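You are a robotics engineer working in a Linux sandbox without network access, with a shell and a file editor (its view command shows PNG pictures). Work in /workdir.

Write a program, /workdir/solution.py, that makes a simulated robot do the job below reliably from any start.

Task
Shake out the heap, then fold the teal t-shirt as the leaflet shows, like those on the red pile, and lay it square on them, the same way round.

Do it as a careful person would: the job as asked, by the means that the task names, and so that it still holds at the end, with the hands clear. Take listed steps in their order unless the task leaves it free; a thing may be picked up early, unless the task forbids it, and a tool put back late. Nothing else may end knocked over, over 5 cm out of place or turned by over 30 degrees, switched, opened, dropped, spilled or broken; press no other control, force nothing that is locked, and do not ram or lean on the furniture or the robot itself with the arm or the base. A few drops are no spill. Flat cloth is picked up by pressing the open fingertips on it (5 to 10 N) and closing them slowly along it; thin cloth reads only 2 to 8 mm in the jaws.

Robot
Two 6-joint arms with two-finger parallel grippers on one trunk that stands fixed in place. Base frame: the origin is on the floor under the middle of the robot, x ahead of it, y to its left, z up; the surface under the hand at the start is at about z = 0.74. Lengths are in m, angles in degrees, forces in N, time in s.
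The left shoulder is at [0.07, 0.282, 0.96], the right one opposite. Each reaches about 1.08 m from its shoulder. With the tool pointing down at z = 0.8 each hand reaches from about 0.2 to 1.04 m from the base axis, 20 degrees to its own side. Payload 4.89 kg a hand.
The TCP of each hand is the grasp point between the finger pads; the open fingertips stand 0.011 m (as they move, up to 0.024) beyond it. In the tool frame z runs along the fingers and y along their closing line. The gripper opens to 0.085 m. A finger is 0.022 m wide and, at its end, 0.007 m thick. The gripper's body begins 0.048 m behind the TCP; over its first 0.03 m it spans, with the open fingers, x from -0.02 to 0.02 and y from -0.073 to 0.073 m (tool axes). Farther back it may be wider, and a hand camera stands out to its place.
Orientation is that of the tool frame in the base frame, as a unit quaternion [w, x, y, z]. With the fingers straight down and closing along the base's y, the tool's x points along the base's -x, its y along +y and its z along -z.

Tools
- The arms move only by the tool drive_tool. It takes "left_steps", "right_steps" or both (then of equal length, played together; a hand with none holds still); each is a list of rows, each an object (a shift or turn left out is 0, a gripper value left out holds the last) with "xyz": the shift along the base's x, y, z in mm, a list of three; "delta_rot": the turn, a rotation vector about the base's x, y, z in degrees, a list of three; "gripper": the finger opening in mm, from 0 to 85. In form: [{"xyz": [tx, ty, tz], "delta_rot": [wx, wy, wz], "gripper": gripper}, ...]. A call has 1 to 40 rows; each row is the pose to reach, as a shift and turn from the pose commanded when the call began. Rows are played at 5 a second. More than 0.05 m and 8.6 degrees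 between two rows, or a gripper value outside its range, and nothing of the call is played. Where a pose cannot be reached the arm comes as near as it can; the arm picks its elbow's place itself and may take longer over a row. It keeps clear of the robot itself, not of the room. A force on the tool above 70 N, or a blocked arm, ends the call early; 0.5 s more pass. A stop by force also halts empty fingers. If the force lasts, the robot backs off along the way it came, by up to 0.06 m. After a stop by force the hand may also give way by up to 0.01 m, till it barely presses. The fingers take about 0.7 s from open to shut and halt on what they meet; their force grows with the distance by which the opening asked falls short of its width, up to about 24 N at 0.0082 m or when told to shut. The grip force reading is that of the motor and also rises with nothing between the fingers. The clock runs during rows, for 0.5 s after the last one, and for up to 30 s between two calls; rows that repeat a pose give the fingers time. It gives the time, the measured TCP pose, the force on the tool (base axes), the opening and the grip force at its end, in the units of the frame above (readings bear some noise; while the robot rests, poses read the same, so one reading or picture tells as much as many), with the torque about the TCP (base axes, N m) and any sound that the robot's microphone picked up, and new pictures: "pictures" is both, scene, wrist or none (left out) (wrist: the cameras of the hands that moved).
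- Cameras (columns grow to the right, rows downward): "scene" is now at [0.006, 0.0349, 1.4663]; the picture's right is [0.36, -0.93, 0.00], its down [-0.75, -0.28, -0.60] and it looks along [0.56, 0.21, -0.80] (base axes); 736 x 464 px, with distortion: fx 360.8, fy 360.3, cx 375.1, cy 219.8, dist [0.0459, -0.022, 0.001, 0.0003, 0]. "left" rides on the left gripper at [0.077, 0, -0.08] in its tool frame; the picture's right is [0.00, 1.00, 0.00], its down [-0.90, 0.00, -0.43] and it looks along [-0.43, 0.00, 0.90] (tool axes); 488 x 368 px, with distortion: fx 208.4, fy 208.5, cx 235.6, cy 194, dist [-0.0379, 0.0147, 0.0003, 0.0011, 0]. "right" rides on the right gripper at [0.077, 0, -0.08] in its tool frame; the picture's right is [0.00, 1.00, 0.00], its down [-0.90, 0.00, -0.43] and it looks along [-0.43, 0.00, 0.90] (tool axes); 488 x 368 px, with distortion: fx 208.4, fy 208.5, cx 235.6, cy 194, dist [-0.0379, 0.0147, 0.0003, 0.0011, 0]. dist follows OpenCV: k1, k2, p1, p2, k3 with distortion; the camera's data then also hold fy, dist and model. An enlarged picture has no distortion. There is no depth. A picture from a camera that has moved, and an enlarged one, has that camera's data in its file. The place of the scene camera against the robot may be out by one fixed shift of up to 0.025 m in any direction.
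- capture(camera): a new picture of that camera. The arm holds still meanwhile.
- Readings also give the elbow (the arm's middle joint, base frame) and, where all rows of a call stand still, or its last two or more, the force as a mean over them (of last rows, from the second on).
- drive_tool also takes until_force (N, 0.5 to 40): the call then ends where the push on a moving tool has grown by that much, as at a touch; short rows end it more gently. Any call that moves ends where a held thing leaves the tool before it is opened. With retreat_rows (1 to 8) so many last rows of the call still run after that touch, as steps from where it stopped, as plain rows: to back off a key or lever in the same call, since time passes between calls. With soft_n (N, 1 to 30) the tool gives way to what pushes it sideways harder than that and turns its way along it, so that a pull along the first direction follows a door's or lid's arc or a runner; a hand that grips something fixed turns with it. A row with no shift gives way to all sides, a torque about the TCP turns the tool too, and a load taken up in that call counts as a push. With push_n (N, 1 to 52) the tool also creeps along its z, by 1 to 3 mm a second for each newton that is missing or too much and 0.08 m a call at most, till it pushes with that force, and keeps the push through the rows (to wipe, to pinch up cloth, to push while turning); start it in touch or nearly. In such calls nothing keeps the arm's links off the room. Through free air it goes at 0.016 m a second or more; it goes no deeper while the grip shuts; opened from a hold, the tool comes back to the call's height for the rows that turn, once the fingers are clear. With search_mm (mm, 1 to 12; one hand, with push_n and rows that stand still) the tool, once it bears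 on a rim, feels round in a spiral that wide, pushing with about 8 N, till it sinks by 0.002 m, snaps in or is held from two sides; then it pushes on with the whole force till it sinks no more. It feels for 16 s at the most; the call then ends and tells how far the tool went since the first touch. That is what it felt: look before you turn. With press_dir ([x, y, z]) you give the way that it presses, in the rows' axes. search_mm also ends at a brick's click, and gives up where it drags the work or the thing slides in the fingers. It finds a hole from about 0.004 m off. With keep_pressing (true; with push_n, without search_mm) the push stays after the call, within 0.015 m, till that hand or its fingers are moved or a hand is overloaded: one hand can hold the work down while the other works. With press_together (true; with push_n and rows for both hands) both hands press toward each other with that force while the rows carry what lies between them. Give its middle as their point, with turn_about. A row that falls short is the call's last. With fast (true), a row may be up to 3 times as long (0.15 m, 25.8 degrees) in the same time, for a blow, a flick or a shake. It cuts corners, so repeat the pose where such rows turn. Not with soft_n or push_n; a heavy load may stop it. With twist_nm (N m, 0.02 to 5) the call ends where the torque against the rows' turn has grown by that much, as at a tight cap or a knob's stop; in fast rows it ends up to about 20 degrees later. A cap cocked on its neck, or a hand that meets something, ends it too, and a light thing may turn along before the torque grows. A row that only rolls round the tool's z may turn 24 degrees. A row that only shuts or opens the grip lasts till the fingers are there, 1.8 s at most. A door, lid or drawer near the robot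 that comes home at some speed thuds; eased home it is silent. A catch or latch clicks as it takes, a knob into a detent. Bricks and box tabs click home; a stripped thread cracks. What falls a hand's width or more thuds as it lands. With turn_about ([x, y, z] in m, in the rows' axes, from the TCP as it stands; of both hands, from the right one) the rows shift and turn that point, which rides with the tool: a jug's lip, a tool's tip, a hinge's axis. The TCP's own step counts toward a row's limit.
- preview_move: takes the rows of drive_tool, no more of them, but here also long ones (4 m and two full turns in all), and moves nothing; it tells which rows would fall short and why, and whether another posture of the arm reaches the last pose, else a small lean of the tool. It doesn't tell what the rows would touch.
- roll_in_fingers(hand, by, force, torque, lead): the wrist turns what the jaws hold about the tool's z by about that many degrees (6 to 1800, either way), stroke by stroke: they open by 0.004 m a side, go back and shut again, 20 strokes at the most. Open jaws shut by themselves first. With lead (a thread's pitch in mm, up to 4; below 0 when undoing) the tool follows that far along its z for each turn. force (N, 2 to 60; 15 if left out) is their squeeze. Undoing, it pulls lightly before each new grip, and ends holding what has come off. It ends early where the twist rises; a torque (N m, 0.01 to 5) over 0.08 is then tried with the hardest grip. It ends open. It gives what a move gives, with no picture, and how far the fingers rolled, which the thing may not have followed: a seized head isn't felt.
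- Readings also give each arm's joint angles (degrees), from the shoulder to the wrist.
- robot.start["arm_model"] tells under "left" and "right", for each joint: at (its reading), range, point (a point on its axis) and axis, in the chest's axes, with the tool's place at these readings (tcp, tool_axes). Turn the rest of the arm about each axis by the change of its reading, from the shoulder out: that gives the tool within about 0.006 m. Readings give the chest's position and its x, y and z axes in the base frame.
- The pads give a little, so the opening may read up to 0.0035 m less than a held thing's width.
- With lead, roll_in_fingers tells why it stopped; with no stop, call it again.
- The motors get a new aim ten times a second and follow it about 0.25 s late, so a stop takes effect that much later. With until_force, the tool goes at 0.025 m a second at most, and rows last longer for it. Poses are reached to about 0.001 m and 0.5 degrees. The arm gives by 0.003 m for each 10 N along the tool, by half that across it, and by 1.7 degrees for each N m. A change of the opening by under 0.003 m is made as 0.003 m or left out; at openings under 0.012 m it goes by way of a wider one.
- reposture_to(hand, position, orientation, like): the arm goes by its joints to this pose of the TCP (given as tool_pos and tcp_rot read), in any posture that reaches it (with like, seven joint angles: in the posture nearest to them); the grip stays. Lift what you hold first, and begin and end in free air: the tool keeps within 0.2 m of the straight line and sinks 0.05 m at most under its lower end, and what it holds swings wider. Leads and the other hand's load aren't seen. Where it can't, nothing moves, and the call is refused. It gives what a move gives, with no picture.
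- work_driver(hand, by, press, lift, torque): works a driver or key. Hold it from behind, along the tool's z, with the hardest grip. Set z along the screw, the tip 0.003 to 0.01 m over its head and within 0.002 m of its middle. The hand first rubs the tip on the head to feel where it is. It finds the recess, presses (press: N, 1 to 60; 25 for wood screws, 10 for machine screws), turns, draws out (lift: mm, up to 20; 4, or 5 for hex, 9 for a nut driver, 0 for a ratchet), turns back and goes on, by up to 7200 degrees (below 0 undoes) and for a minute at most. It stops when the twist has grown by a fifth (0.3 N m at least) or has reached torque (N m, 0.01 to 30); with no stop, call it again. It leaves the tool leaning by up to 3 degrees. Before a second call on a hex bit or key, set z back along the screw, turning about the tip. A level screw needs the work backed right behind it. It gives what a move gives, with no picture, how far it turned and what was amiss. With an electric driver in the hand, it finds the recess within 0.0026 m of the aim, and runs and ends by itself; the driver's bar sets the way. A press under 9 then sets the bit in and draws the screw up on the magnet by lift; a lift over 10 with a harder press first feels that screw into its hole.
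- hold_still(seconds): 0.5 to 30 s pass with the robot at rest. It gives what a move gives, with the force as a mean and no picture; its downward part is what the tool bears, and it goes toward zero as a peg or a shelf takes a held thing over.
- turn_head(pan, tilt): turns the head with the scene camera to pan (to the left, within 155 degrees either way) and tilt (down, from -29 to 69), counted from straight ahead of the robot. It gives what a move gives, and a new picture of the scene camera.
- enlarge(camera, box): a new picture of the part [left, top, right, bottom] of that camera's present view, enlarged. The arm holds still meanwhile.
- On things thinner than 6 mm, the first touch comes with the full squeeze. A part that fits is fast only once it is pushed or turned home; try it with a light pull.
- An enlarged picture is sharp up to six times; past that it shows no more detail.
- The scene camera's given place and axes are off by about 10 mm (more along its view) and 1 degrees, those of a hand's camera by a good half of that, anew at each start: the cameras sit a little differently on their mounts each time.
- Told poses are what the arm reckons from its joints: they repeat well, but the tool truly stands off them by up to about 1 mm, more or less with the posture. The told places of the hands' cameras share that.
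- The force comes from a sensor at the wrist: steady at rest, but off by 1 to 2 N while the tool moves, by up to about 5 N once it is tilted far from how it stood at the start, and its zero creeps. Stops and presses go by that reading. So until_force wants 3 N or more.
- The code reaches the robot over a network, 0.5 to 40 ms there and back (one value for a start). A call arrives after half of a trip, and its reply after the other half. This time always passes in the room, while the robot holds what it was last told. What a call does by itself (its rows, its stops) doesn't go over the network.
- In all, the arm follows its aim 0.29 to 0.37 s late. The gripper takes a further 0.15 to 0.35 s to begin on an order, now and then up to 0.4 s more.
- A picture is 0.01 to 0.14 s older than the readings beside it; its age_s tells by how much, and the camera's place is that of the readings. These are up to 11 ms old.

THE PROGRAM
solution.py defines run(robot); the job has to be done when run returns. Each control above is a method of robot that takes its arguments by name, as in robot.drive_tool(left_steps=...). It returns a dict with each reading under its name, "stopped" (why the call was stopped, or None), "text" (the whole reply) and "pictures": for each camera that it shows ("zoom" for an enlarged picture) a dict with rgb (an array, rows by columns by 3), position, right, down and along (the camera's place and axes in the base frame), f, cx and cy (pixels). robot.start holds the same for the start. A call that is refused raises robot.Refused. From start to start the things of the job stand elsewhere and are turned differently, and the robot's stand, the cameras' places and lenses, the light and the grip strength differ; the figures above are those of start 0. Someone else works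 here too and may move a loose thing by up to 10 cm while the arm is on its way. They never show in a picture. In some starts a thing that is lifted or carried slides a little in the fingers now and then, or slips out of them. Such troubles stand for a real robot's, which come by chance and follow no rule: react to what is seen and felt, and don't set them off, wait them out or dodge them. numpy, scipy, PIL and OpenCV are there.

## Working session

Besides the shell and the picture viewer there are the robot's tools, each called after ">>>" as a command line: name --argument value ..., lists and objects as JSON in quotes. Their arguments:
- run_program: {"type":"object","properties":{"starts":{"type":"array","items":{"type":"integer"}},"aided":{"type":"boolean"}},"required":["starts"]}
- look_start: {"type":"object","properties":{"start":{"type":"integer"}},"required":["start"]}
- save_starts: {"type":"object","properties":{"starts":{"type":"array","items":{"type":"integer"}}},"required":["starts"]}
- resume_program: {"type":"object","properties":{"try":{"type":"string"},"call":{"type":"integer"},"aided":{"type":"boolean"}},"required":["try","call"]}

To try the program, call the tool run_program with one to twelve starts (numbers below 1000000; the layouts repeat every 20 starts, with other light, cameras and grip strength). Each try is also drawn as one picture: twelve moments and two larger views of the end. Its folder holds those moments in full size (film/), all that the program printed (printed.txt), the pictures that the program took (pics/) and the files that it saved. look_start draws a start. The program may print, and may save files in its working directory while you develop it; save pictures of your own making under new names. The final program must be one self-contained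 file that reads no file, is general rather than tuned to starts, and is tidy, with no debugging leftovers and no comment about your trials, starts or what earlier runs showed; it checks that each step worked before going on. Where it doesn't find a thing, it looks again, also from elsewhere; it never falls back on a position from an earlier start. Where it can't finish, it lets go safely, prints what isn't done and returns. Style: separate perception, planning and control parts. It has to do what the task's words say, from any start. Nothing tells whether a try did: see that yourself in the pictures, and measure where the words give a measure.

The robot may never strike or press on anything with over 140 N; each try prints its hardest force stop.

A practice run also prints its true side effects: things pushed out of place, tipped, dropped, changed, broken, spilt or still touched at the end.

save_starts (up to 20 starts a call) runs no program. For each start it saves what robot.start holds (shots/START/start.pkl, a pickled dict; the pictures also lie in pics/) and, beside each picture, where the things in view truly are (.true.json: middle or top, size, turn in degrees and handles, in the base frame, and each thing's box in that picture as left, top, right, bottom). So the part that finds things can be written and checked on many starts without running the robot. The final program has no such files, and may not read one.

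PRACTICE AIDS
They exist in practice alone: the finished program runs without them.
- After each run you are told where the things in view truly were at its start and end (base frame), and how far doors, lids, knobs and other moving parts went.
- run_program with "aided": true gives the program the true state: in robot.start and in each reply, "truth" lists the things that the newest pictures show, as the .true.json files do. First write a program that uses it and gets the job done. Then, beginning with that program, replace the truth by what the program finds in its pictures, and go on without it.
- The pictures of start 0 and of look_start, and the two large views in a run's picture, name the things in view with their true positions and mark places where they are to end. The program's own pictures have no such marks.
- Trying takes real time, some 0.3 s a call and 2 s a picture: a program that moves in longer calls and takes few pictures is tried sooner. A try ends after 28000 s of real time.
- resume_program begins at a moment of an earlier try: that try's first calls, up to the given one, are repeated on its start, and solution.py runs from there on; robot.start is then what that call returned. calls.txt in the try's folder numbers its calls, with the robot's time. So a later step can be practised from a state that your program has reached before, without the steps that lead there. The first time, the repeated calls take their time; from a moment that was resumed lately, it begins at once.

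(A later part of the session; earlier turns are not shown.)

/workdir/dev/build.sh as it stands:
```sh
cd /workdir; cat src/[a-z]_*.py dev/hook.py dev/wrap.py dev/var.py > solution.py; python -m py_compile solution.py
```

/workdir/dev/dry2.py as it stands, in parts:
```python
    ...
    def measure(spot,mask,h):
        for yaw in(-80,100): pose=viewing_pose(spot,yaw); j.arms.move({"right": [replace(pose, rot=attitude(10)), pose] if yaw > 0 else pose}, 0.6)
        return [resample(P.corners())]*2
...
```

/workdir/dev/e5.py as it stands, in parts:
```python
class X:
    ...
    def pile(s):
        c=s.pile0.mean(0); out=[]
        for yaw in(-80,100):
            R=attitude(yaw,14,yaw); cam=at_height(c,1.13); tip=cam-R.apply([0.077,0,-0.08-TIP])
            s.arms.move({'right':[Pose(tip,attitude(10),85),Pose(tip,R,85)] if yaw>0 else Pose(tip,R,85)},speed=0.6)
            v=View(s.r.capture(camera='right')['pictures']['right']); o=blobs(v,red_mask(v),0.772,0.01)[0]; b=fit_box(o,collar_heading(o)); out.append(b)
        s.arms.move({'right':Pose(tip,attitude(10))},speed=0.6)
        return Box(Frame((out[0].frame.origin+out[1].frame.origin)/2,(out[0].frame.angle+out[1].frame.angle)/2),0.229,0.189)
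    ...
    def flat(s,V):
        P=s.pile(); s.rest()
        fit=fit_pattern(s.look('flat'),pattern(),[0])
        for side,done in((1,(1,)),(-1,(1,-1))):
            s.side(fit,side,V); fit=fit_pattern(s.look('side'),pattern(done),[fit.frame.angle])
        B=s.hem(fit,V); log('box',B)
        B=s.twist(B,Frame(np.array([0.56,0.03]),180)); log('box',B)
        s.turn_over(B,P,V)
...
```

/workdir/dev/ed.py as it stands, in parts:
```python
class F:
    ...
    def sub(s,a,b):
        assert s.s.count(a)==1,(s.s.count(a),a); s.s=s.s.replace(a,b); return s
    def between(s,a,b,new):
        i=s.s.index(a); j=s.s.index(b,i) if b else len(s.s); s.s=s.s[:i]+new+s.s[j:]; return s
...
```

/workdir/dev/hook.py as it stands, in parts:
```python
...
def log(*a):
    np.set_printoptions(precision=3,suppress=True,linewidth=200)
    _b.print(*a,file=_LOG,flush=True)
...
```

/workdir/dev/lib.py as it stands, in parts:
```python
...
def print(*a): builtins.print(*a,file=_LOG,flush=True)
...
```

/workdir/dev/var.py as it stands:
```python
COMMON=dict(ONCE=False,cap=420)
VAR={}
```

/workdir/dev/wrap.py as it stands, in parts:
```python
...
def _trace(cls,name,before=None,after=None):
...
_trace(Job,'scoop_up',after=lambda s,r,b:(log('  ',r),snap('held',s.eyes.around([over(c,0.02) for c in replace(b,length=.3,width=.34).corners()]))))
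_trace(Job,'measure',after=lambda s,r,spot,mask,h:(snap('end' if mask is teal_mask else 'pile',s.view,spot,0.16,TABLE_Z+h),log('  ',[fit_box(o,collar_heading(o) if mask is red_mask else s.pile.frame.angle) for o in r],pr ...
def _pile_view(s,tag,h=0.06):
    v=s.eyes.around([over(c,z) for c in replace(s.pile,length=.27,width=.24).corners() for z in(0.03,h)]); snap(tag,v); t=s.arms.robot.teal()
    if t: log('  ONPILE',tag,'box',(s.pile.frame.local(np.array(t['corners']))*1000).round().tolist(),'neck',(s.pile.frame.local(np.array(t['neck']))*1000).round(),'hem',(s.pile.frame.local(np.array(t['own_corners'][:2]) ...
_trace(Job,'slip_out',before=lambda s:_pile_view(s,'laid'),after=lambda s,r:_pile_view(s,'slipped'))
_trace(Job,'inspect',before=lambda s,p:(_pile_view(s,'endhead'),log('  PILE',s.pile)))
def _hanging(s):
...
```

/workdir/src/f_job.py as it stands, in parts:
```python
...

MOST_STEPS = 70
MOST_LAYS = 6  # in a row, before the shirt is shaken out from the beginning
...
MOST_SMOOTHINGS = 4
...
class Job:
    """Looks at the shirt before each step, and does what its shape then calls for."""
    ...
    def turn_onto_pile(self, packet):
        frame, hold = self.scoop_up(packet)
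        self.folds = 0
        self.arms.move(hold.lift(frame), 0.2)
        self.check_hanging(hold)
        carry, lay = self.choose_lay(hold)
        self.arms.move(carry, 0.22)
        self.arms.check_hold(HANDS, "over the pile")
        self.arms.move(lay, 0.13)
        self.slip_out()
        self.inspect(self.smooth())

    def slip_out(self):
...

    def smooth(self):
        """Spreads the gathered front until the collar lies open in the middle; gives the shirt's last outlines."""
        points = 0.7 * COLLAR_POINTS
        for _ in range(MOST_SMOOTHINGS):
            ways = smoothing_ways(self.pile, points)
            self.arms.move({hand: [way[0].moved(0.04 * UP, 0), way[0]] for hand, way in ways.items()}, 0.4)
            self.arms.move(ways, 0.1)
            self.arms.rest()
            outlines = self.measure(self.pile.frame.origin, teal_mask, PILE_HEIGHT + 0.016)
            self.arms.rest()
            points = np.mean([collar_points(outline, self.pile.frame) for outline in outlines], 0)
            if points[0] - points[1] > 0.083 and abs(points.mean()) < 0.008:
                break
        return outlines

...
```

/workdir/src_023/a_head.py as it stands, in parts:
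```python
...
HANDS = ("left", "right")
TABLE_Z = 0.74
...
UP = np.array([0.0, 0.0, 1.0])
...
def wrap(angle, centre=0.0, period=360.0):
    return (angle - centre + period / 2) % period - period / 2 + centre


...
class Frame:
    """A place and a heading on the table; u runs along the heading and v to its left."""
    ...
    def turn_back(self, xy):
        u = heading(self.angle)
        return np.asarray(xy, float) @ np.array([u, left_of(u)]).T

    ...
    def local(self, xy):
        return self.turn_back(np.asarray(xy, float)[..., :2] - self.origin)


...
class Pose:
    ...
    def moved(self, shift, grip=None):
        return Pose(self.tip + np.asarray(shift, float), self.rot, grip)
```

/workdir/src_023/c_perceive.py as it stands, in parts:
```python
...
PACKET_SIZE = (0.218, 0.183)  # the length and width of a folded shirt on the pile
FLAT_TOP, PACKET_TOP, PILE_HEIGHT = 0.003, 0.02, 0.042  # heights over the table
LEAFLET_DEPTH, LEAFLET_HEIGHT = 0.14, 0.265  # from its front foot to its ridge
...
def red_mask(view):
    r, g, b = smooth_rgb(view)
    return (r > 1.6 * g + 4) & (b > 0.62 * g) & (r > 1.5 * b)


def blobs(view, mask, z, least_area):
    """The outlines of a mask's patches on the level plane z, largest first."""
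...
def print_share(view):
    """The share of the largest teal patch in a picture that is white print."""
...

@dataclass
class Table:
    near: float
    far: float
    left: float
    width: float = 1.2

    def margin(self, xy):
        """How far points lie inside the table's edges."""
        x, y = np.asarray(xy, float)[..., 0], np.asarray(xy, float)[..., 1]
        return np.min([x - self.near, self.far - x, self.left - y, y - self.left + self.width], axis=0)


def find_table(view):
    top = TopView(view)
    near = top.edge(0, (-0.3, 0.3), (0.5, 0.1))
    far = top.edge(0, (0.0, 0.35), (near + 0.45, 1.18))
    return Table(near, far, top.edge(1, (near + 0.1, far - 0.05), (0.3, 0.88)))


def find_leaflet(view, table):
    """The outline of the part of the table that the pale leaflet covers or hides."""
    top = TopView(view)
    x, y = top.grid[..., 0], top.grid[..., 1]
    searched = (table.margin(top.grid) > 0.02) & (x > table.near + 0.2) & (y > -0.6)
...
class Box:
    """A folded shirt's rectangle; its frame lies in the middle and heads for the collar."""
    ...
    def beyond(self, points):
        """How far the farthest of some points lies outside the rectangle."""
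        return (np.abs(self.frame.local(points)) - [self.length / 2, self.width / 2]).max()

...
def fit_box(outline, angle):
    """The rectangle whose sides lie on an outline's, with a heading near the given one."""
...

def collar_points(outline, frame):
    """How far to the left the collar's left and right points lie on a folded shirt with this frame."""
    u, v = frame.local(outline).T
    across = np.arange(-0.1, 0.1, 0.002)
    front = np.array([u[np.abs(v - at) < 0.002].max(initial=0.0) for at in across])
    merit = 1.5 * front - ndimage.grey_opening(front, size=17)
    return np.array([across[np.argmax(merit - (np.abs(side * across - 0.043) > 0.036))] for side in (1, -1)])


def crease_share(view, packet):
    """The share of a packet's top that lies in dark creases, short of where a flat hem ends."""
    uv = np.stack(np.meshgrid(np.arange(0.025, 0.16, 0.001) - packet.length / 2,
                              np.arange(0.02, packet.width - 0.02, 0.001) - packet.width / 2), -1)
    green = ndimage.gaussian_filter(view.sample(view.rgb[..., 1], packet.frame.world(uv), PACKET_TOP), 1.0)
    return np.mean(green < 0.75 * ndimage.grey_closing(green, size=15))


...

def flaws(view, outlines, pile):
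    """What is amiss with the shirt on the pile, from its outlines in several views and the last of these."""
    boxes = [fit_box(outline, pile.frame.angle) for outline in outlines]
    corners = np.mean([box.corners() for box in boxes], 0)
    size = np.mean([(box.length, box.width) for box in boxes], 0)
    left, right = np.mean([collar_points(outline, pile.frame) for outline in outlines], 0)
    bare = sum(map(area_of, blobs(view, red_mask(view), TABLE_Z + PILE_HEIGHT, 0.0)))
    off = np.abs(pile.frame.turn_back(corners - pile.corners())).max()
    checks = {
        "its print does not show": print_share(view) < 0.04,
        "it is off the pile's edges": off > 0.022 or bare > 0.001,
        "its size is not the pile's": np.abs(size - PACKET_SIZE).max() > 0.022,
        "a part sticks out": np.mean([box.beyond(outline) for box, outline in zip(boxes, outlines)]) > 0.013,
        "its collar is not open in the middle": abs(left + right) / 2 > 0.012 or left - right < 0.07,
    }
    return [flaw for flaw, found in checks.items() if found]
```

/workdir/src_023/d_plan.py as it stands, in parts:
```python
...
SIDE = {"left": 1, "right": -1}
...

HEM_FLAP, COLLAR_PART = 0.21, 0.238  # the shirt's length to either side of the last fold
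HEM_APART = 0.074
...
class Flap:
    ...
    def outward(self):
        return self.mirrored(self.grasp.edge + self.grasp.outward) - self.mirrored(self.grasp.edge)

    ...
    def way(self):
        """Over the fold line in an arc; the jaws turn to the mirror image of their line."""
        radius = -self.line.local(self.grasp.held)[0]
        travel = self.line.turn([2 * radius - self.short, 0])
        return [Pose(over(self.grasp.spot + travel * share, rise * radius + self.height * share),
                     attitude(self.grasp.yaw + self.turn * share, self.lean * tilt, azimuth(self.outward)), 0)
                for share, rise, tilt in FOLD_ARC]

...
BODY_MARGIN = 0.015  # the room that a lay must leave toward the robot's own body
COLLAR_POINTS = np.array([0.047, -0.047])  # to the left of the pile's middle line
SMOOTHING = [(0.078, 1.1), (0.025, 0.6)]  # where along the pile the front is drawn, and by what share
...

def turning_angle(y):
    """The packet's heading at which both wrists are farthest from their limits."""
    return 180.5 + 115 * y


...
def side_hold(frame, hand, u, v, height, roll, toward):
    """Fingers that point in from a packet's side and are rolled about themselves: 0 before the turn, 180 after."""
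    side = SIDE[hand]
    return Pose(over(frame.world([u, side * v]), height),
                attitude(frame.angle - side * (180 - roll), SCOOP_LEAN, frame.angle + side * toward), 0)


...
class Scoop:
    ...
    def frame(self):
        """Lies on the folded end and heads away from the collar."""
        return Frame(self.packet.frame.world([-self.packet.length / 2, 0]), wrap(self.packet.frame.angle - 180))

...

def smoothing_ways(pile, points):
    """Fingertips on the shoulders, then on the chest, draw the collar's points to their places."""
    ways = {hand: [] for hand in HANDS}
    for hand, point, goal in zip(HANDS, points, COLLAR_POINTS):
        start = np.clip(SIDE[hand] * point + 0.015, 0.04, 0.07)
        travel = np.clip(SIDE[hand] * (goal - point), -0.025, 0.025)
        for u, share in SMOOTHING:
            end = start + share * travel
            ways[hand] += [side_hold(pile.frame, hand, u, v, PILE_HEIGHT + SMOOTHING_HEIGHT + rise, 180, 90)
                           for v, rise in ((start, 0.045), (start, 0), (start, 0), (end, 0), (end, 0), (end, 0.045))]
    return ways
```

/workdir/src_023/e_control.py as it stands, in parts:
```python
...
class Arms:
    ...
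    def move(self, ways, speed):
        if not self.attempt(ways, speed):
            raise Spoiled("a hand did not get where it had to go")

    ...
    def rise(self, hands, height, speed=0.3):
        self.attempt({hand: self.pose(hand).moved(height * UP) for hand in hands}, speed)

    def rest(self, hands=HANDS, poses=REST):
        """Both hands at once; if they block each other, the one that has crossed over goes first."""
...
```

View /workdir/v/a.png

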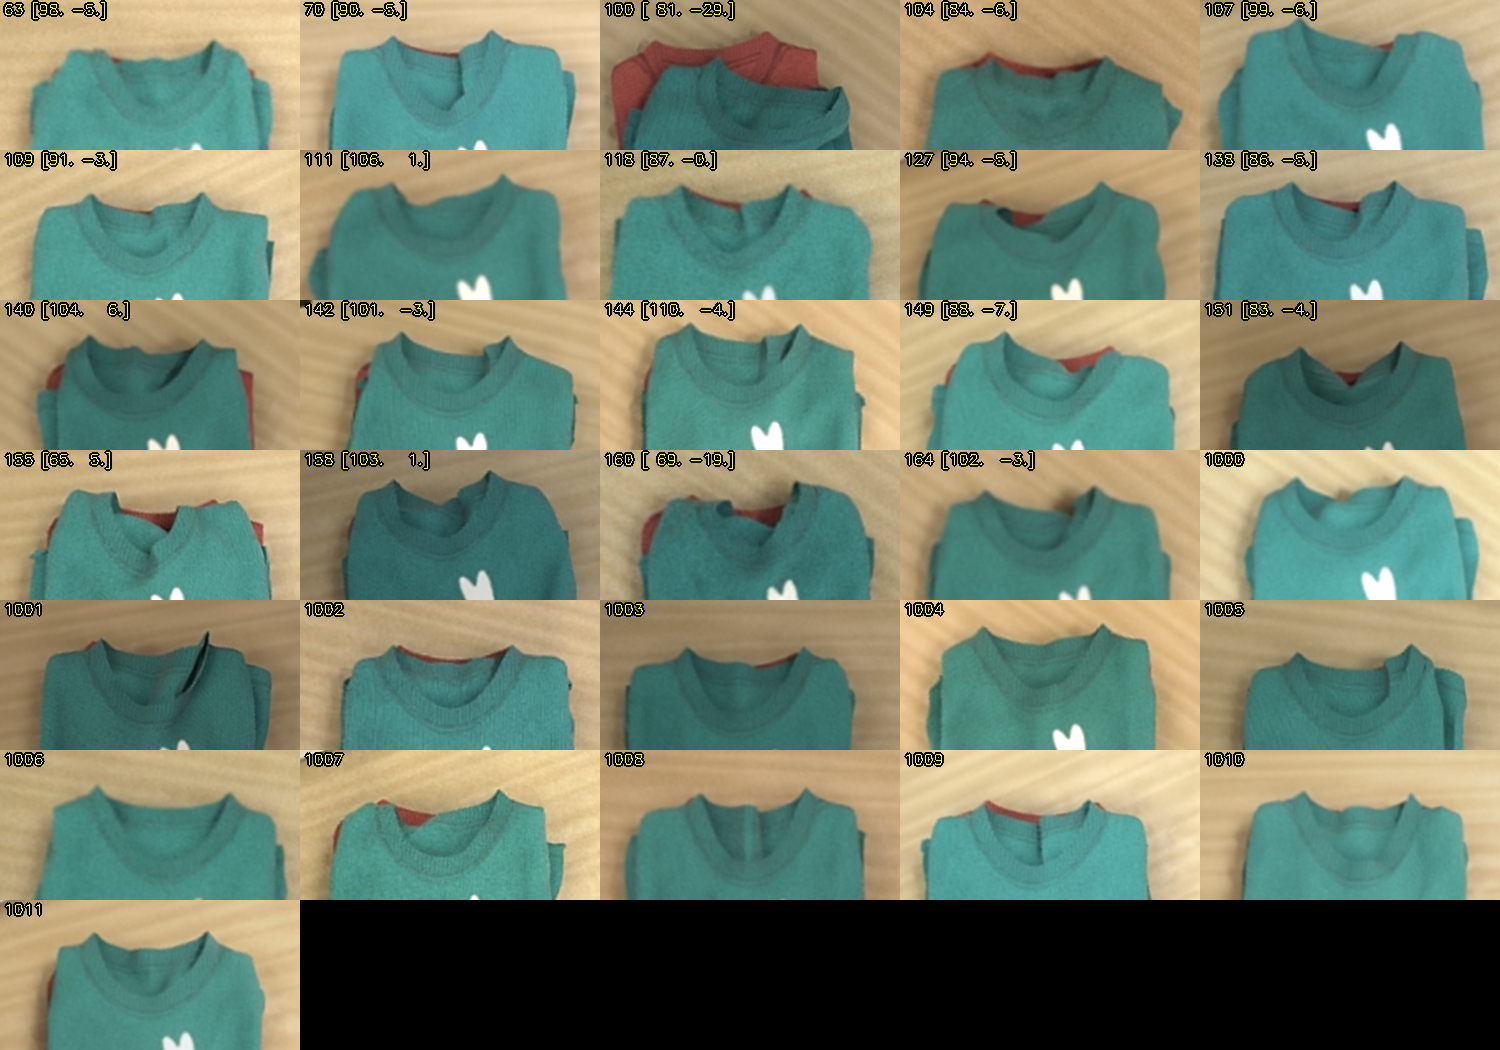

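```bash
cd /workdir && python - <<'E'
import sys; sys.path.insert(0,'dev')
from ed import F
with F('c') as f:
    f.between("def collar_points(outline, frame):","def crease_share",'''@dataclass
class Collar:
    """A folded shirt's collar in the pile's frame: v of its two points, u of their tips and of the nape."""
    left: float
    right: float
    front: float
    nape: float

    def is_open(self, least_span, most_aside):
        return self.left - self.right > least_span and abs(self.left + self.right) / 2 < most_aside


def find_collar(outlines, pile):
    across, found = np.arange(-0.1, 0.1, 0.002), []
    for outline in outlines:
        u, v = pile.frame.local(outline).T
        edge = np.array([u[np.abs(v - at) < 0.002].max(initial=0.0) for at in across])
        merit = 1.5 * edge - ndimage.grey_opening(edge, size=17)
        points = [across[np.argmax(merit - (np.abs(side * across - 0.043) > 0.036))] for side in (1, -1)]
        found.append([*points, edge.max(), edge[np.abs(across) < 0.03].min()])
    return Collar(*np.mean(found, 0))


''')
    f.between("def flaws(view",None,'''def flaws(view, outlines, pile):
    """What is amiss with the shirt on the pile, from its outlines in several views and the last of these."""
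    boxes = [fit_box(outline, pile.frame.angle) for outline in outlines]
    corners = np.mean([box.corners() for box in boxes], 0)
    size = np.mean([(box.length, box.width) for box in boxes], 0)
    out = np.mean([box.beyond(outline) for box, outline in zip(boxes, outlines)])
    off = np.abs(pile.frame.turn_back(corners - pile.corners())).max()
    bare = sum(map(area_of, blobs(view, red_mask(view), TABLE_Z + PILE_HEIGHT, 0.0)))
    collar = find_collar(outlines, pile)
    checks = {
        "its print does not show": print_share(view) < 0.04,
        "it is off the pile's edges": off > MOST_OFF or bare > 0.001,
        "its size is not the pile's": np.abs(size - PACKET_SIZE).max() > MOST_OFF - 0.002,
        "a part sticks out": out > MOST_OUT,
        "its collar is not open in the middle": not collar.is_open(0.07, 0.012),
        "its collar is turned under": collar.front - collar.nape > 0.026,
    }
    return [flaw for flaw, found in checks.items() if found]


''')
    f.sub("FLAT_TOP, PACKET_TOP, PILE_HEIGHT","MOST_OFF, MOST_OUT = 0.016, 0.009  # just within what the leaflet allows for the edges and for sticking out\nFLAT_TOP, PACKET_TOP, PILE_HEIGHT")
with F('d') as f:
    f.sub("HEM_FLAP, COLLAR_PART = 0.21, 0.238","HEM_FLAP, COLLAR_PART = 0.209, 0.239")
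    f.between("COLLAR_POINTS = np","\n\ndef turning_angle","")
    f.between("def smoothing_ways(pile, points):",None,'''# ---------------------------------------------------------------- planning: tidying on the pile

COLLAR_GOAL = Collar(0.047, -0.047, 0.109, 0.095)
# Where the front is drawn: along the pile, at what height over it, and by what shares sideways and ahead.
SMOOTHING = [(0.078, 0.013, 1.1, 1.0), (0.025, 0.017, 0.6, 0.0)]
PAT_SPOTS = [(u, v) for v in (0.025, 0.07) for u in (-0.09, -0.04, 0.01, 0.06)] + [(0.09, 0.045)]
PAT_HEIGHT, CLEAR_HEIGHT = 0.008, 0.058  # over the pile


def touch_way(pile, hand, places, height):
    """Shut fingers come down on the first of some (u, v) on the hand's side, go along them and rise."""
    steps = [(places[0], CLEAR_HEIGHT), *((place, height) for place in places for _ in range(2)),
             (places[-1], CLEAR_HEIGHT)]
    return [side_hold(pile.frame, hand, u, v, PILE_HEIGHT + rise, 180, 90) for (u, v), rise in steps]


def needs_smoothing(collar):
    return not collar.is_open(0.083, 0.008) or collar.front < COLLAR_GOAL.front - 0.007


def smoothing_ways(pile, collar):
    """Fingertips on the shoulders, then on the chest, draw the collar's points to their places."""
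    ahead = np.clip(COLLAR_GOAL.front - collar.front, 0.0, 0.012)
    ways = {hand: [] for hand in HANDS}
    for hand, side in SIDE.items():
        point, goal = side * getattr(collar, hand), side * getattr(COLLAR_GOAL, hand)
        v, aside = np.clip(point + 0.015, 0.04, 0.07), np.clip(goal - point, -0.025, 0.025)
        for u, height, sideways, onward in SMOOTHING:
            ways[hand] += touch_way(pile, hand, [(u, v), (u + onward * ahead, v + sideways * aside)], height)
    return ways


def patting_ways(pile):
    """Presses the rolls out of the folds, from the middle outward."""
    return {hand: [pose for spot in PAT_SPOTS for pose in touch_way(pile, hand, [spot], PAT_HEIGHT)] for hand in HANDS}


''')
with F('f') as f:
    f.sub("        self.inspect(self.smooth())\n","        self.tidy()\n        self.inspect()\n")
    f.between("    def smooth(self):","        found = ",'''    # ---- tidying on the pile

    def look_on_pile(self):
        self.arms.rest()
        outlines = self.measure(self.pile.frame.origin, teal_mask, PILE_HEIGHT + 0.016)
        self.arms.rest()
        return outlines

    def touch(self, ways, speed):
        self.arms.move({hand: [way[0].moved(0.04 * UP, 0), way[0]] for hand, way in ways.items()}, 0.4)
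        self.arms.move(ways, speed)

    def tidy(self):
        """Spreads the gathered front until the collar lies open in its place, then pats the shirt flat."""
        for _ in range(MOST_SMOOTHINGS):
            collar = find_collar(self.look_on_pile(), self.pile)
            if not needs_smoothing(collar):
                break
            self.touch(smoothing_ways(self.pile, collar), 0.12)
        self.touch(patting_ways(self.pile), 0.22)

    def inspect(self):
        """A shirt with a flaw is shaken out and folded anew; the last time, it is left as it lies."""
        self.turns += 1
        outlines = self.look_on_pile()
''')
    f.sub("MOST_STEPS = 70","MOST_STEPS = 90")
with F('dev/wrap.py') as f:
    f.sub("[collar_points(o,s.pile.frame) for o in r]","(np.array(list(vars(find_collar(r,s.pile)).values()))*1000).round()")
    f.sub("_trace(Job,'inspect',before=lambda s,p:(_pile_view(s,'endhead'),log('  PILE',s.pile)))","""_trace(Job,'inspect',before=lambda s:(s.arms.rest(),_pile_view(s,'endhead'),log('  PILE',s.pile)))
_pw=patting_ways; _tidy=Job.tidy; _JOB=[]
def _tidy2(s): _JOB[:]=[s]; _tidy(s)
Job.tidy=_tidy2
def patting_ways(pile):
    _pile_view(_JOB[0],'smoothed'); return _pw(pile)
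_fl=flaws
def flaws(view,outlines,pile):
    bs=[fit_box(o,pile.frame.angle) for o in outlines]; r=_fl(view,outlines,pile)
    log('  FINAL off %.0f size %.0fx%.0f ang %.1f out %.0f'%(np.abs(pile.frame.turn_back(np.mean([b.corners() for b in bs],0)-pile.corners())).max()*1000,np.mean([b.length for b in bs])*1000,np.mean([b.width for b in bs])*1000,np.mean([wrap(b.frame.angle-pile.frame.angle) for b in bs]),np.mean([b.beyond(o) for b,o in zip(bs,outlines)])*1000),r); return r""")
E
grep -n "LAY_CHOICES = " -A6 src/d_plan.py; tail -5 src/c_perceive.py | cat -A | tail -4; head -3 src/d_plan.py src/e_control.py
cat src/[a-z]_*.py > /tmp/f.py; python -m pyflakes /tmp/f.py 2>&1 | head; awk 'length>120' /tmp/f.py; cat dev/dry2.py | head -60
```

```text
369:LAY_CHOICES = list(itertools.product((0.015, 0.025, 0.04, 0.06), (75, 65, 55, 45)))
370-BODY_MARGIN = 0.015  # the room that a lay must leave toward the robot's own body
371-
372-
373-def turning_angle(y):
374-    """The packet's heading at which both wrists are farthest from their limits."""
375-    return 180.5 + 115 * y
    }$
    return [flaw for flaw, found in checks.items() if found]$
$
$
==> src/d_plan.py <==


# ---------------------------------------------------------------- planning: what the arms can do

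==> src/e_control.py <==


# ---------------------------------------------------------------- control: arms and cameras
python3.13: No module named pyflakes
# dry run over the 20 true layouts: how near the hand cameras and wrists come to the leaflet
import sys,glob,json,re,traceback
src=open('dev/dry.py').read()
exec(src[:src.index('_wr=within_reach')].replace("if c<0.062: print('  close'","cam=P+p+(q*R).apply(HAND_CAMERA); g=np.linalg.norm(j.scene.leaflet_face-cam,axis=1).min(); NEAR.append((g,h,(P+p).round(2).tolist(),[f.name for f in traceback.extract_stack()][-6:-2]))\n                if c<0.062: print('  close'"))
_wr=within_reach
def within_reach(h,p,o):
    r=_wr(h,p,o); a=np.degrees((r.rot*p.rot.inv()).magnitude())
    if a>3 and p.tip[2]<0.752: print('    leant',h,round(a),p.tip.round(2),'gap %.3f stretch %.3f'%(clearance(h,p,o),stretch(h,p)),[f.name for f in traceback.extract_stack()][-7:-3])
    return r
TABLES={}
for f in glob.glob('runs/0[12]*_start*/log.txt'):
    m=re.search(r'near=np.float64\(([\d.]+)\), far=np.float64\(([\d.]+)\), left=np.float64\(([\d.]+)',open(f).read())
    if m: TABLES.setdefault(int(f.split('start')[1].split('/')[0])%20,[]).append([float(x) for x in m.groups()])
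for k in range(20):
  d={t['name']:t for t in reversed(json.load(open(sorted(glob.glob(f'shots/{k}/pics/*scene*.true.json'))[0]))['things'])}
  if 't-shirt leaflet' not in d or k not in TABLES: print(k,'skip',k in TABLES); continue
  L,Pi,Te=d['t-shirt leaflet'],d['folded red t-shirt'],d['teal t-shirt']; table=Table(*np.median(TABLES[k],0)); near=table.near; pa=Pi['yaw']+90
  for flip in ((0,1) if Te['lies_open']<.5 else ('flat',)):
    NEAR=[]; r=Fake(); j=Job(r); j.eyes.wide=r.pic; j.view=View(r.pic); P=Box(Frame(np.array(Pi['centre'][:2]),pa),.229,.189)
    j.scene=Scene(table,resample(Box(Frame(np.array(L['centre'][:2]),L['yaw']+90),.193,.42).corners(),0.01),resample(P.corners())); j.arms.obstacles=j.scene.obstacles
    y=spread_line(j.scene); print('case',k,flip,'y %.3f'%y)
    if flip=='flat':
        h0=np.mean(Te['own_corners'][:2],0)[:2]; F=Frame(h0,azimuth(np.array(Te['neck'][:2])-h0)); rt=-1; seq=[]; shares=[0,0.1]
    else:
        F=Frame(np.array([hem_line(j.scene,1 if flip else -1)+(0.04 if flip else -0.025),y]),180*flip); rt=1 if flip else -1; shares=[0.0 if flip else 0.02,0,0.1]
        heap=resample(np.array([[near+.12,.2],[near+.12,.38],[near+.33,.38],[near+.33,.2]])); tr=resample(np.array([[near+.24,.35],[near+.14,0.1],[near+.24,-.06],[near+.34,0.1]]))
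        seq=[heap,tr,tr,resample(np.array([[.36,y+.24],[.36,y-.24],[.68,y-.12],[.62,y+.12]])),resample(np.array([[.68,y+.166],[.68,y-.166],[.45,y-.166],[.36,y-.25],[.36,y+.25],[.45,y+.166]]))]
    fit=fit_pattern(poly(F,[rt]),[rt],[F.angle]); fit.tucked=[] if flip=='flat' else [-rt]; sh=folding_shift(fit,j.scene); F2=Frame(F.origin+(0 if sh is None else sh),F.angle)
    B=Box(Frame(F2.world([.33,0]),F.angle),.225,.188); T=Box(turning_place(j.scene),.225,.188)
    seq+=[poly(F),poly(F2,[rt]),poly(F2,[1,-1]),resample(B.corners())]+([] if is_placed(B,j.scene) else [resample(T.corners())])+[resample(T.corners())]
    def look(height=0,hands=HANDS): j.arms.rest(hands); return seq.pop(0)
    def measure(spot,mask,h):
        for yaw in(-80,100): pose=viewing_pose(spot,yaw); j.arms.move({"right": [replace(pose, rot=attitude(10)), pose] if yaw > 0 else pose}, 0.6)
        return [resample(P.corners())]*2
    j.look=look; j.measure=measure; j.survey=lambda:None; collar_heading=lambda o:pa; find_hem_corner=lambda v,o:None; crease_share=lambda v,b:0; blobs=lambda *a:[]; collar_points=lambda o,f:COLLAR_POINTS; hanging_depth=lambda *a:.15
    print_share=lambda v:shares.pop(0)
    try:
        while not j.done: j.step()
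    except Exception as e: print('   FAIL',repr(e))
    seen=set()
    for g,h,p,st in sorted(NEAR):
        if g<0.045 and tuple(st) not in seen: seen.add(tuple(st)); print('   cam %.3f'%g,h,p,st)
```

```bash
cd /workdir && sh dev/build.sh && python - <<'E'
exec(''.join(open(f).read() for f in sorted(__import__('glob').glob('src/[a-d]_*.py'))))
P=Box(Frame(np.array([.4,-.4]),10),*PACKET_SIZE)
for w in (smoothing_ways(P,Collar(.008,-.051,.099,.08)),patting_ways(P)):
    for h in HANDS: print(h,[(P.frame.local(p.tip).round(3).tolist(),round(p.tip[2]-.782,3)) for p in w[h]][:12])
E
```

```text
left [([0.078, 0.04], np.float64(0.058)), ([0.078, 0.04], np.float64(0.013)), ([0.078, 0.04], np.float64(0.013)), ([0.088, 0.067], np.float64(0.013)), ([0.088, 0.067], np.float64(0.013)), ([0.088, 0.067], np.float64(0.058)), ([0.025, 0.04], np.float64(0.058)), ([0.025, 0.04], np.float64(0.017)), ([0.025, 0.04], np.float64(0.017)), ([0.025, 0.055], np.float64(0.017)), ([0.025, 0.055], np.float64(0.017)), ([0.025, 0.055], np.float64(0.058))]
right [([0.078, -0.066], np.float64(0.058)), ([0.078, -0.066], np.float64(0.013)), ([0.078, -0.066], np.float64(0.013)), ([0.088, -0.062], np.float64(0.013)), ([0.088, -0.062], np.float64(0.013)), ([0.088, -0.062], np.float64(0.058)), ([0.025, -0.066], np.float64(0.058)), ([0.025, -0.066], np.float64(0.017)), ([0.025, -0.066], np.float64(0.017)), ([0.025, -0.064], np.float64(0.017)), ([0.025, -0.064], np.float64(0.017)), ([0.025, -0.064], np.float64(0.058))]
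left [([-0.09, 0.025], np.float64(0.058)), ([-0.09, 0.025], np.float64(0.008)), ([-0.09, 0.025], np.float64(0.008)), ([-0.09, 0.025], np.float64(0.058)), ([-0.04, 0.025], np.float64(0.058)), ([-0.04, 0.025], np.float64(0.008)), ([-0.04, 0.025], np.float64(0.008)), ([-0.04, 0.025], np.float64(0.058)), ([0.01, 0.025], np.float64(0.058)), ([0.01, 0.025], np.float64(0.008)), ([0.01, 0.025], np.float64(0.008)), ([0.01, 0.025], np.float64(0.058))]
right [([-0.09, -0.025], np.float64(0.058)), ([-0.09, -0.025], np.float64(0.008)), ([-0.09, -0.025], np.float64(0.008)), ([-0.09, -0.025], np.float64(0.058)), ([-0.04, -0.025], np.float64(0.058)), ([-0.04, -0.025], np.float64(0.008)), ([-0.04, -0.025], np.float64(0.008)), ([-0.04, -0.025], np.float64(0.058)), ([0.01, -0.025], np.float64(0.058)), ([0.01, -0.025], np.float64(0.008)), ([0.01, -0.025], np.float64(0.008)), ([0.01, -0.025], np.float64(0.058))]
```

>>> run_program --starts '[181,183,185,186,188,190,192,193,194,196,197,199]' --aided true

```text
start 181: the program ran to its end; ended at 180 s after 105 calls; force stops 0; side effects: none; picture: runs/028_start181/film.png
truly, at the start (base frame, m): teal t-shirt middle [0.553, -0.088, 0.742], its own corners (two of the hem, then the upper outer ends) [[0.322, -0.255, 0.742], [0.321, 0.078, 0.742], [0.667, 0.165, 0.743], [0.669, -0.34, 0.743]], the middle of its top edge [0.756, -0.087, 0.742], 100% lying open; t-shirt leaflet middle [0.868, -0.471, 0.873], turned -83.0 degrees; folded red t-shirt middle [0.461, -0.497, 0.771], turned -103.0 degrees; folded red t-shirt middle [0.471, -0.498, 0.75], turned -106.0 degrees
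truly, at the end (base frame, m): teal t-shirt middle [0.442, -0.503, 0.791], its own corners (two of the hem, then the upper outer ends) [[0.536, -0.503, 0.791], [0.535, -0.58, 0.786], [0.48, -0.46, 0.792], [0.445, -0.557, 0.797]], the middle of its top edge [0.552, -0.519, 0.783], 29% lying open

start 183: the program ran to its end; ended at 422 s after 241 calls; force stops 0; side effects: shirt is still touched; picture: runs/028_start183/film.png
truly, at the start (base frame, m): teal t-shirt middle [0.46, 0.047, 0.742], its own corners (two of the hem, then the upper outer ends) [[0.23, -0.121, 0.742], [0.227, 0.212, 0.742], [0.573, 0.3, 0.743], [0.577, -0.205, 0.743]], the middle of its top edge [0.663, 0.048, 0.742], 100% lying open; folded red t-shirt middle [0.354, -0.37, 0.771], turned -94.0 degrees; t-shirt leaflet middle [0.771, -0.389, 0.873], turned -95.0 degrees; folded red t-shirt middle [0.364, -0.371, 0.75], turned -96.0 degrees
truly, at the end (base frame, m): teal t-shirt middle [0.515, 0.072, 1.034], its own corners (two of the hem, then the upper outer ends) [[0.523, 0.223, 1.239], [0.517, -0.069, 1.227], [0.549, -0.082, 0.903], [0.523, 0.243, 0.91]], the middle of its top edge [0.512, 0.068, 0.837], 14% lying open

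start 185: the program ran to its end; ended at 174 s after 105 calls; force stops 0; side effects: none; picture: runs/028_start185/film.png
truly, at the start (base frame, m): teal t-shirt middle [0.455, 0.058, 0.742], its own corners (two of the hem, then the upper outer ends) [[0.22, -0.104, 0.742], [0.227, 0.229, 0.742], [0.575, 0.308, 0.743], [0.565, -0.197, 0.743]], the middle of its top edge [0.658, 0.054, 0.742], 100% lying open; folded red t-shirt middle [0.46, -0.363, 0.771], turned -87.0 degrees; t-shirt leaflet middle [0.766, -0.338, 0.873], turned -95.0 degrees; folded red t-shirt middle [0.471, -0.357, 0.75], turned -90.0 degrees
truly, at the end (base frame, m): teal t-shirt middle [0.445, -0.366, 0.792], its own corners (two of the hem, then the upper outer ends) [[0.537, -0.316, 0.79], [0.542, -0.388, 0.786], [0.462, -0.314, 0.792], [0.471, -0.422, 0.795]], the middle of its top edge [0.56, -0.358, 0.784], 28% lying open

start 186: the program ran to its end; ended at 422 s after 241 calls; force stops 0; side effects: none; picture: runs/028_start186/film.png
truly, at the start (base frame, m): teal t-shirt middle [0.458, -0.068, 0.742], its own corners (two of the hem, then the upper outer ends) [[0.225, -0.232, 0.742], [0.229, 0.101, 0.742], [0.576, 0.183, 0.743], [0.57, -0.322, 0.743]], the middle of its top edge [0.661, -0.071, 0.742], 100% lying open; folded red t-shirt middle [0.396, -0.538, 0.771], turned -84.0 degrees; folded red t-shirt middle [0.408, -0.529, 0.75], turned -87.0 degrees; t-shirt leaflet middle [0.783, -0.426, 0.873], turned -85.0 degrees
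truly, at the end (base frame, m): teal t-shirt middle [0.559, 0.044, 0.752], its own corners (two of the hem, then the upper outer ends) [[0.636, 0.02, 0.761], [0.635, 0.07, 0.761], [0.588, -0.019, 0.75], [0.606, 0.086, 0.745]], the middle of its top edge [0.684, 0.052, 0.743], 28% lying open
truly, parts that move: door lever turns from 0 (shut) to 40 (open) degrees: -0 at the start, -0 to -0 on the way, -0 at the end

start 188: the program ran to its end; ended at 421 s after 260 calls; force stops 0; side effects: shirt is still touched; picture: runs/028_start188/film.png
truly, at the start (base frame, m): teal t-shirt middle [0.434, 0.023, 0.742], its own corners (two of the hem, then the upper outer ends) [[0.204, -0.145, 0.742], [0.201, 0.188, 0.742], [0.547, 0.276, 0.743], [0.551, -0.229, 0.743]], the middle of its top edge [0.637, 0.024, 0.742], 100% lying open; folded red t-shirt middle [0.363, -0.369, 0.771], turned -91.0 degrees; folded red t-shirt middle [0.373, -0.367, 0.75], turned -94.0 degrees; t-shirt leaflet middle [0.78, -0.375, 0.873], turned -87.0 degrees
truly, at the end (base frame, m): teal t-shirt middle [0.412, 0.064, 0.748], its own corners (two of the hem, then the upper outer ends) [[0.55, 0.076, 0.743], [0.364, -0.132, 0.742], [0.519, -0.094, 0.741], [0.314, 0.273, 0.743]], the middle of its top edge [0.516, 0.155, 0.745], 48% lying open; folded red t-shirt middle [0.373, -0.367, 0.75], turned -94.0 degrees; folded red t-shirt middle [0.363, -0.369, 0.771], turned -91.0 degrees; t-shirt leaflet middle [0.78, -0.375, 0.873], turned -87.0 degrees

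start 190: the program ran to its end; ended at 420 s after 239 calls; force stops 0; side effects: none; picture: runs/028_start190/film.png
truly, at the start (base frame, m): teal t-shirt middle [0.459, 0.037, 0.742], its own corners (two of the hem, then the upper outer ends) [[0.228, -0.13, 0.742], [0.227, 0.203, 0.742], [0.573, 0.29, 0.743], [0.575, -0.215, 0.743]], the middle of its top edge [0.662, 0.038, 0.742], 100% lying open; folded red t-shirt middle [0.364, -0.341, 0.771], turned -95.0 degrees; folded red t-shirt middle [0.374, -0.343, 0.75], turned -98.0 degrees; t-shirt leaflet middle [0.768, -0.398, 0.873], turned -89.0 degrees
truly, at the end (base frame, m): teal t-shirt middle [0.577, 0.029, 0.752], its own corners (two of the hem, then the upper outer ends) [[0.487, 0.091, 0.757], [0.493, -0.01, 0.758], [0.554, 0.1, 0.753], [0.548, -0.032, 0.746]], the middle of its top edge [0.448, 0.012, 0.742], 28% lying open; folded red t-shirt middle [0.374, -0.343, 0.75], turned -98.0 degrees; folded red t-shirt middle [0.364, -0.341, 0.771], turned -95.0 degrees

start 192: the program ran to its end; ended at 182 s after 112 calls; force stops 0; side effects: none; picture: runs/028_start192/film.png
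truly, at the start (base frame, m): teal t-shirt middle [0.455, 0.024, 0.742], its own corners (two of the hem, then the upper outer ends) [[0.225, -0.144, 0.742], [0.222, 0.189, 0.742], [0.568, 0.277, 0.743], [0.572, -0.228, 0.743]], the middle of its top edge [0.658, 0.025, 0.742], 100% lying open; t-shirt leaflet middle [0.771, -0.385, 0.873], turned -85.0 degrees; folded red t-shirt middle [0.448, -0.404, 0.771], turned -91.0 degrees; folded red t-shirt middle [0.458, -0.402, 0.75], turned -93.0 degrees
truly, at the end (base frame, m): teal t-shirt middle [0.436, -0.404, 0.791], its own corners (two of the hem, then the upper outer ends) [[0.53, -0.357, 0.787], [0.527, -0.445, 0.791], [0.468, -0.354, 0.791], [0.466, -0.456, 0.795]], the middle of its top edge [0.551, -0.412, 0.783], 29% lying open

start 193: the program ran to its end; ended at 420 s after 245 calls; force stops 0; side effects: shirt is still touched; picture: runs/028_start193/film.png
truly, at the start (base frame, m): teal t-shirt middle [0.461, 0.057, 0.742], its own corners (two of the hem, then the upper outer ends) [[0.23, -0.111, 0.742], [0.229, 0.222, 0.742], [0.575, 0.31, 0.743], [0.577, -0.195, 0.743]], the middle of its top edge [0.664, 0.058, 0.742], 100% lying open; t-shirt leaflet middle [0.797, -0.307, 0.873], turned -89.0 degrees; folded red t-shirt middle [0.389, -0.342, 0.771], turned -70.0 degrees; folded red t-shirt middle [0.397, -0.333, 0.75], turned -73.0 degrees
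truly, at the end (base frame, m): teal t-shirt middle [0.48, 0.15, 0.759], its own corners (two of the hem, then the upper outer ends) [[0.646, 0.325, 0.823], [0.67, 0.004, 0.819], [0.373, -0.028, 0.741], [0.356, 0.359, 0.741]], the middle of its top edge [0.394, 0.124, 0.743], 75% lying open; t-shirt leaflet middle [0.797, -0.307, 0.873], turned -89.0 degrees

start 194: the program ran to its end; ended at 192 s after 116 calls; force stops 0; side effects: none; picture: runs/028_start194/film.png
truly, at the start (base frame, m): teal t-shirt middle [0.557, 0.06, 0.742], its own corners (two of the hem, then the upper outer ends) [[0.322, -0.102, 0.742], [0.329, 0.231, 0.742], [0.677, 0.31, 0.743], [0.667, -0.195, 0.743]], the middle of its top edge [0.76, 0.056, 0.742], 100% lying open; folded red t-shirt middle [0.538, -0.348, 0.771], turned -73.0 degrees; folded red t-shirt middle [0.547, -0.337, 0.75], turned -75.0 degrees; t-shirt leaflet middle [0.837, -0.371, 0.873], turned -90.0 degrees
truly, at the end (base frame, m): teal t-shirt middle [0.524, -0.352, 0.791], its own corners (two of the hem, then the upper outer ends) [[0.602, -0.293, 0.791], [0.629, -0.363, 0.789], [0.525, -0.299, 0.791], [0.557, -0.399, 0.796]], the middle of its top edge [0.637, -0.319, 0.783], 29% lying open

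start 196: the program ran to its end; ended at 421 s after 250 calls; force stops 0; side effects: none; picture: runs/028_start196/film.png
truly, at the start (base frame, m): teal t-shirt middle [0.462, 0.057, 0.742], its own corners (two of the hem, then the upper outer ends) [[0.229, -0.107, 0.742], [0.232, 0.226, 0.742], [0.58, 0.308, 0.743], [0.574, -0.197, 0.743]], the middle of its top edge [0.665, 0.055, 0.742], 100% lying open; t-shirt leaflet middle [0.757, -0.397, 0.873], turned -94.0 degrees; folded red t-shirt middle [0.453, -0.395, 0.771], turned -65.0 degrees; folded red t-shirt middle [0.46, -0.389, 0.75], turned -68.0 degrees
truly, at the end (base frame, m): teal t-shirt middle [0.519, 0.065, 0.744], its own corners (two of the hem, then the upper outer ends) [[0.736, 0.227, 0.742], [0.727, -0.091, 0.742], [0.422, -0.099, 0.741], [0.4, 0.297, 0.748]], the middle of its top edge [0.321, 0.06, 0.742], 95% lying open; t-shirt leaflet middle [0.757, -0.397, 0.873], turned -94.0 degrees

start 197: the program ran to its end; ended at 176 s after 105 calls; force stops 0; side effects: none; picture: runs/028_start197/film.png
truly, at the start (base frame, m): teal t-shirt middle [0.494, 0.066, 0.742], its own corners (two of the hem, then the upper outer ends) [[0.263, -0.101, 0.742], [0.262, 0.232, 0.742], [0.608, 0.319, 0.743], [0.61, -0.186, 0.743]], the middle of its top edge [0.697, 0.067, 0.742], 100% lying open; t-shirt leaflet middle [0.84, -0.349, 0.873], turned -92.0 degrees; folded red t-shirt middle [0.56, -0.374, 0.771], turned -60.0 degrees; folded red t-shirt middle [0.566, -0.369, 0.75], turned -63.0 degrees
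truly, at the end (base frame, m): teal t-shirt middle [0.552, -0.382, 0.792], its own corners (two of the hem, then the upper outer ends) [[0.608, -0.303, 0.79], [0.64, -0.375, 0.789], [0.542, -0.325, 0.792], [0.599, -0.413, 0.802]], the middle of its top edge [0.65, -0.324, 0.784], 29% lying open

start 199: the program ran to its end; ended at 196 s after 113 calls; force stops 0; side effects: none; picture: runs/028_start199/film.png
truly, at the start (base frame, m): teal t-shirt middle [0.497, -0.014, 0.742], its own corners (two of the hem, then the upper outer ends) [[0.257, -0.168, 0.742], [0.275, 0.164, 0.742], [0.626, 0.231, 0.743], [0.598, -0.273, 0.743]], the middle of its top edge [0.7, -0.025, 0.742], 100% lying open; t-shirt leaflet middle [0.812, -0.453, 0.873], turned -88.0 degrees; folded red t-shirt middle [0.401, -0.394, 0.771], turned -94.0 degrees; folded red t-shirt middle [0.411, -0.395, 0.75], turned -97.0 degrees
truly, at the end (base frame, m): teal t-shirt middle [0.386, -0.398, 0.791], its own corners (two of the hem, then the upper outer ends) [[0.49, -0.359, 0.787], [0.479, -0.436, 0.789], [0.413, -0.352, 0.791], [0.406, -0.447, 0.796]], the middle of its top edge [0.499, -0.402, 0.787], 28% lying open
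```

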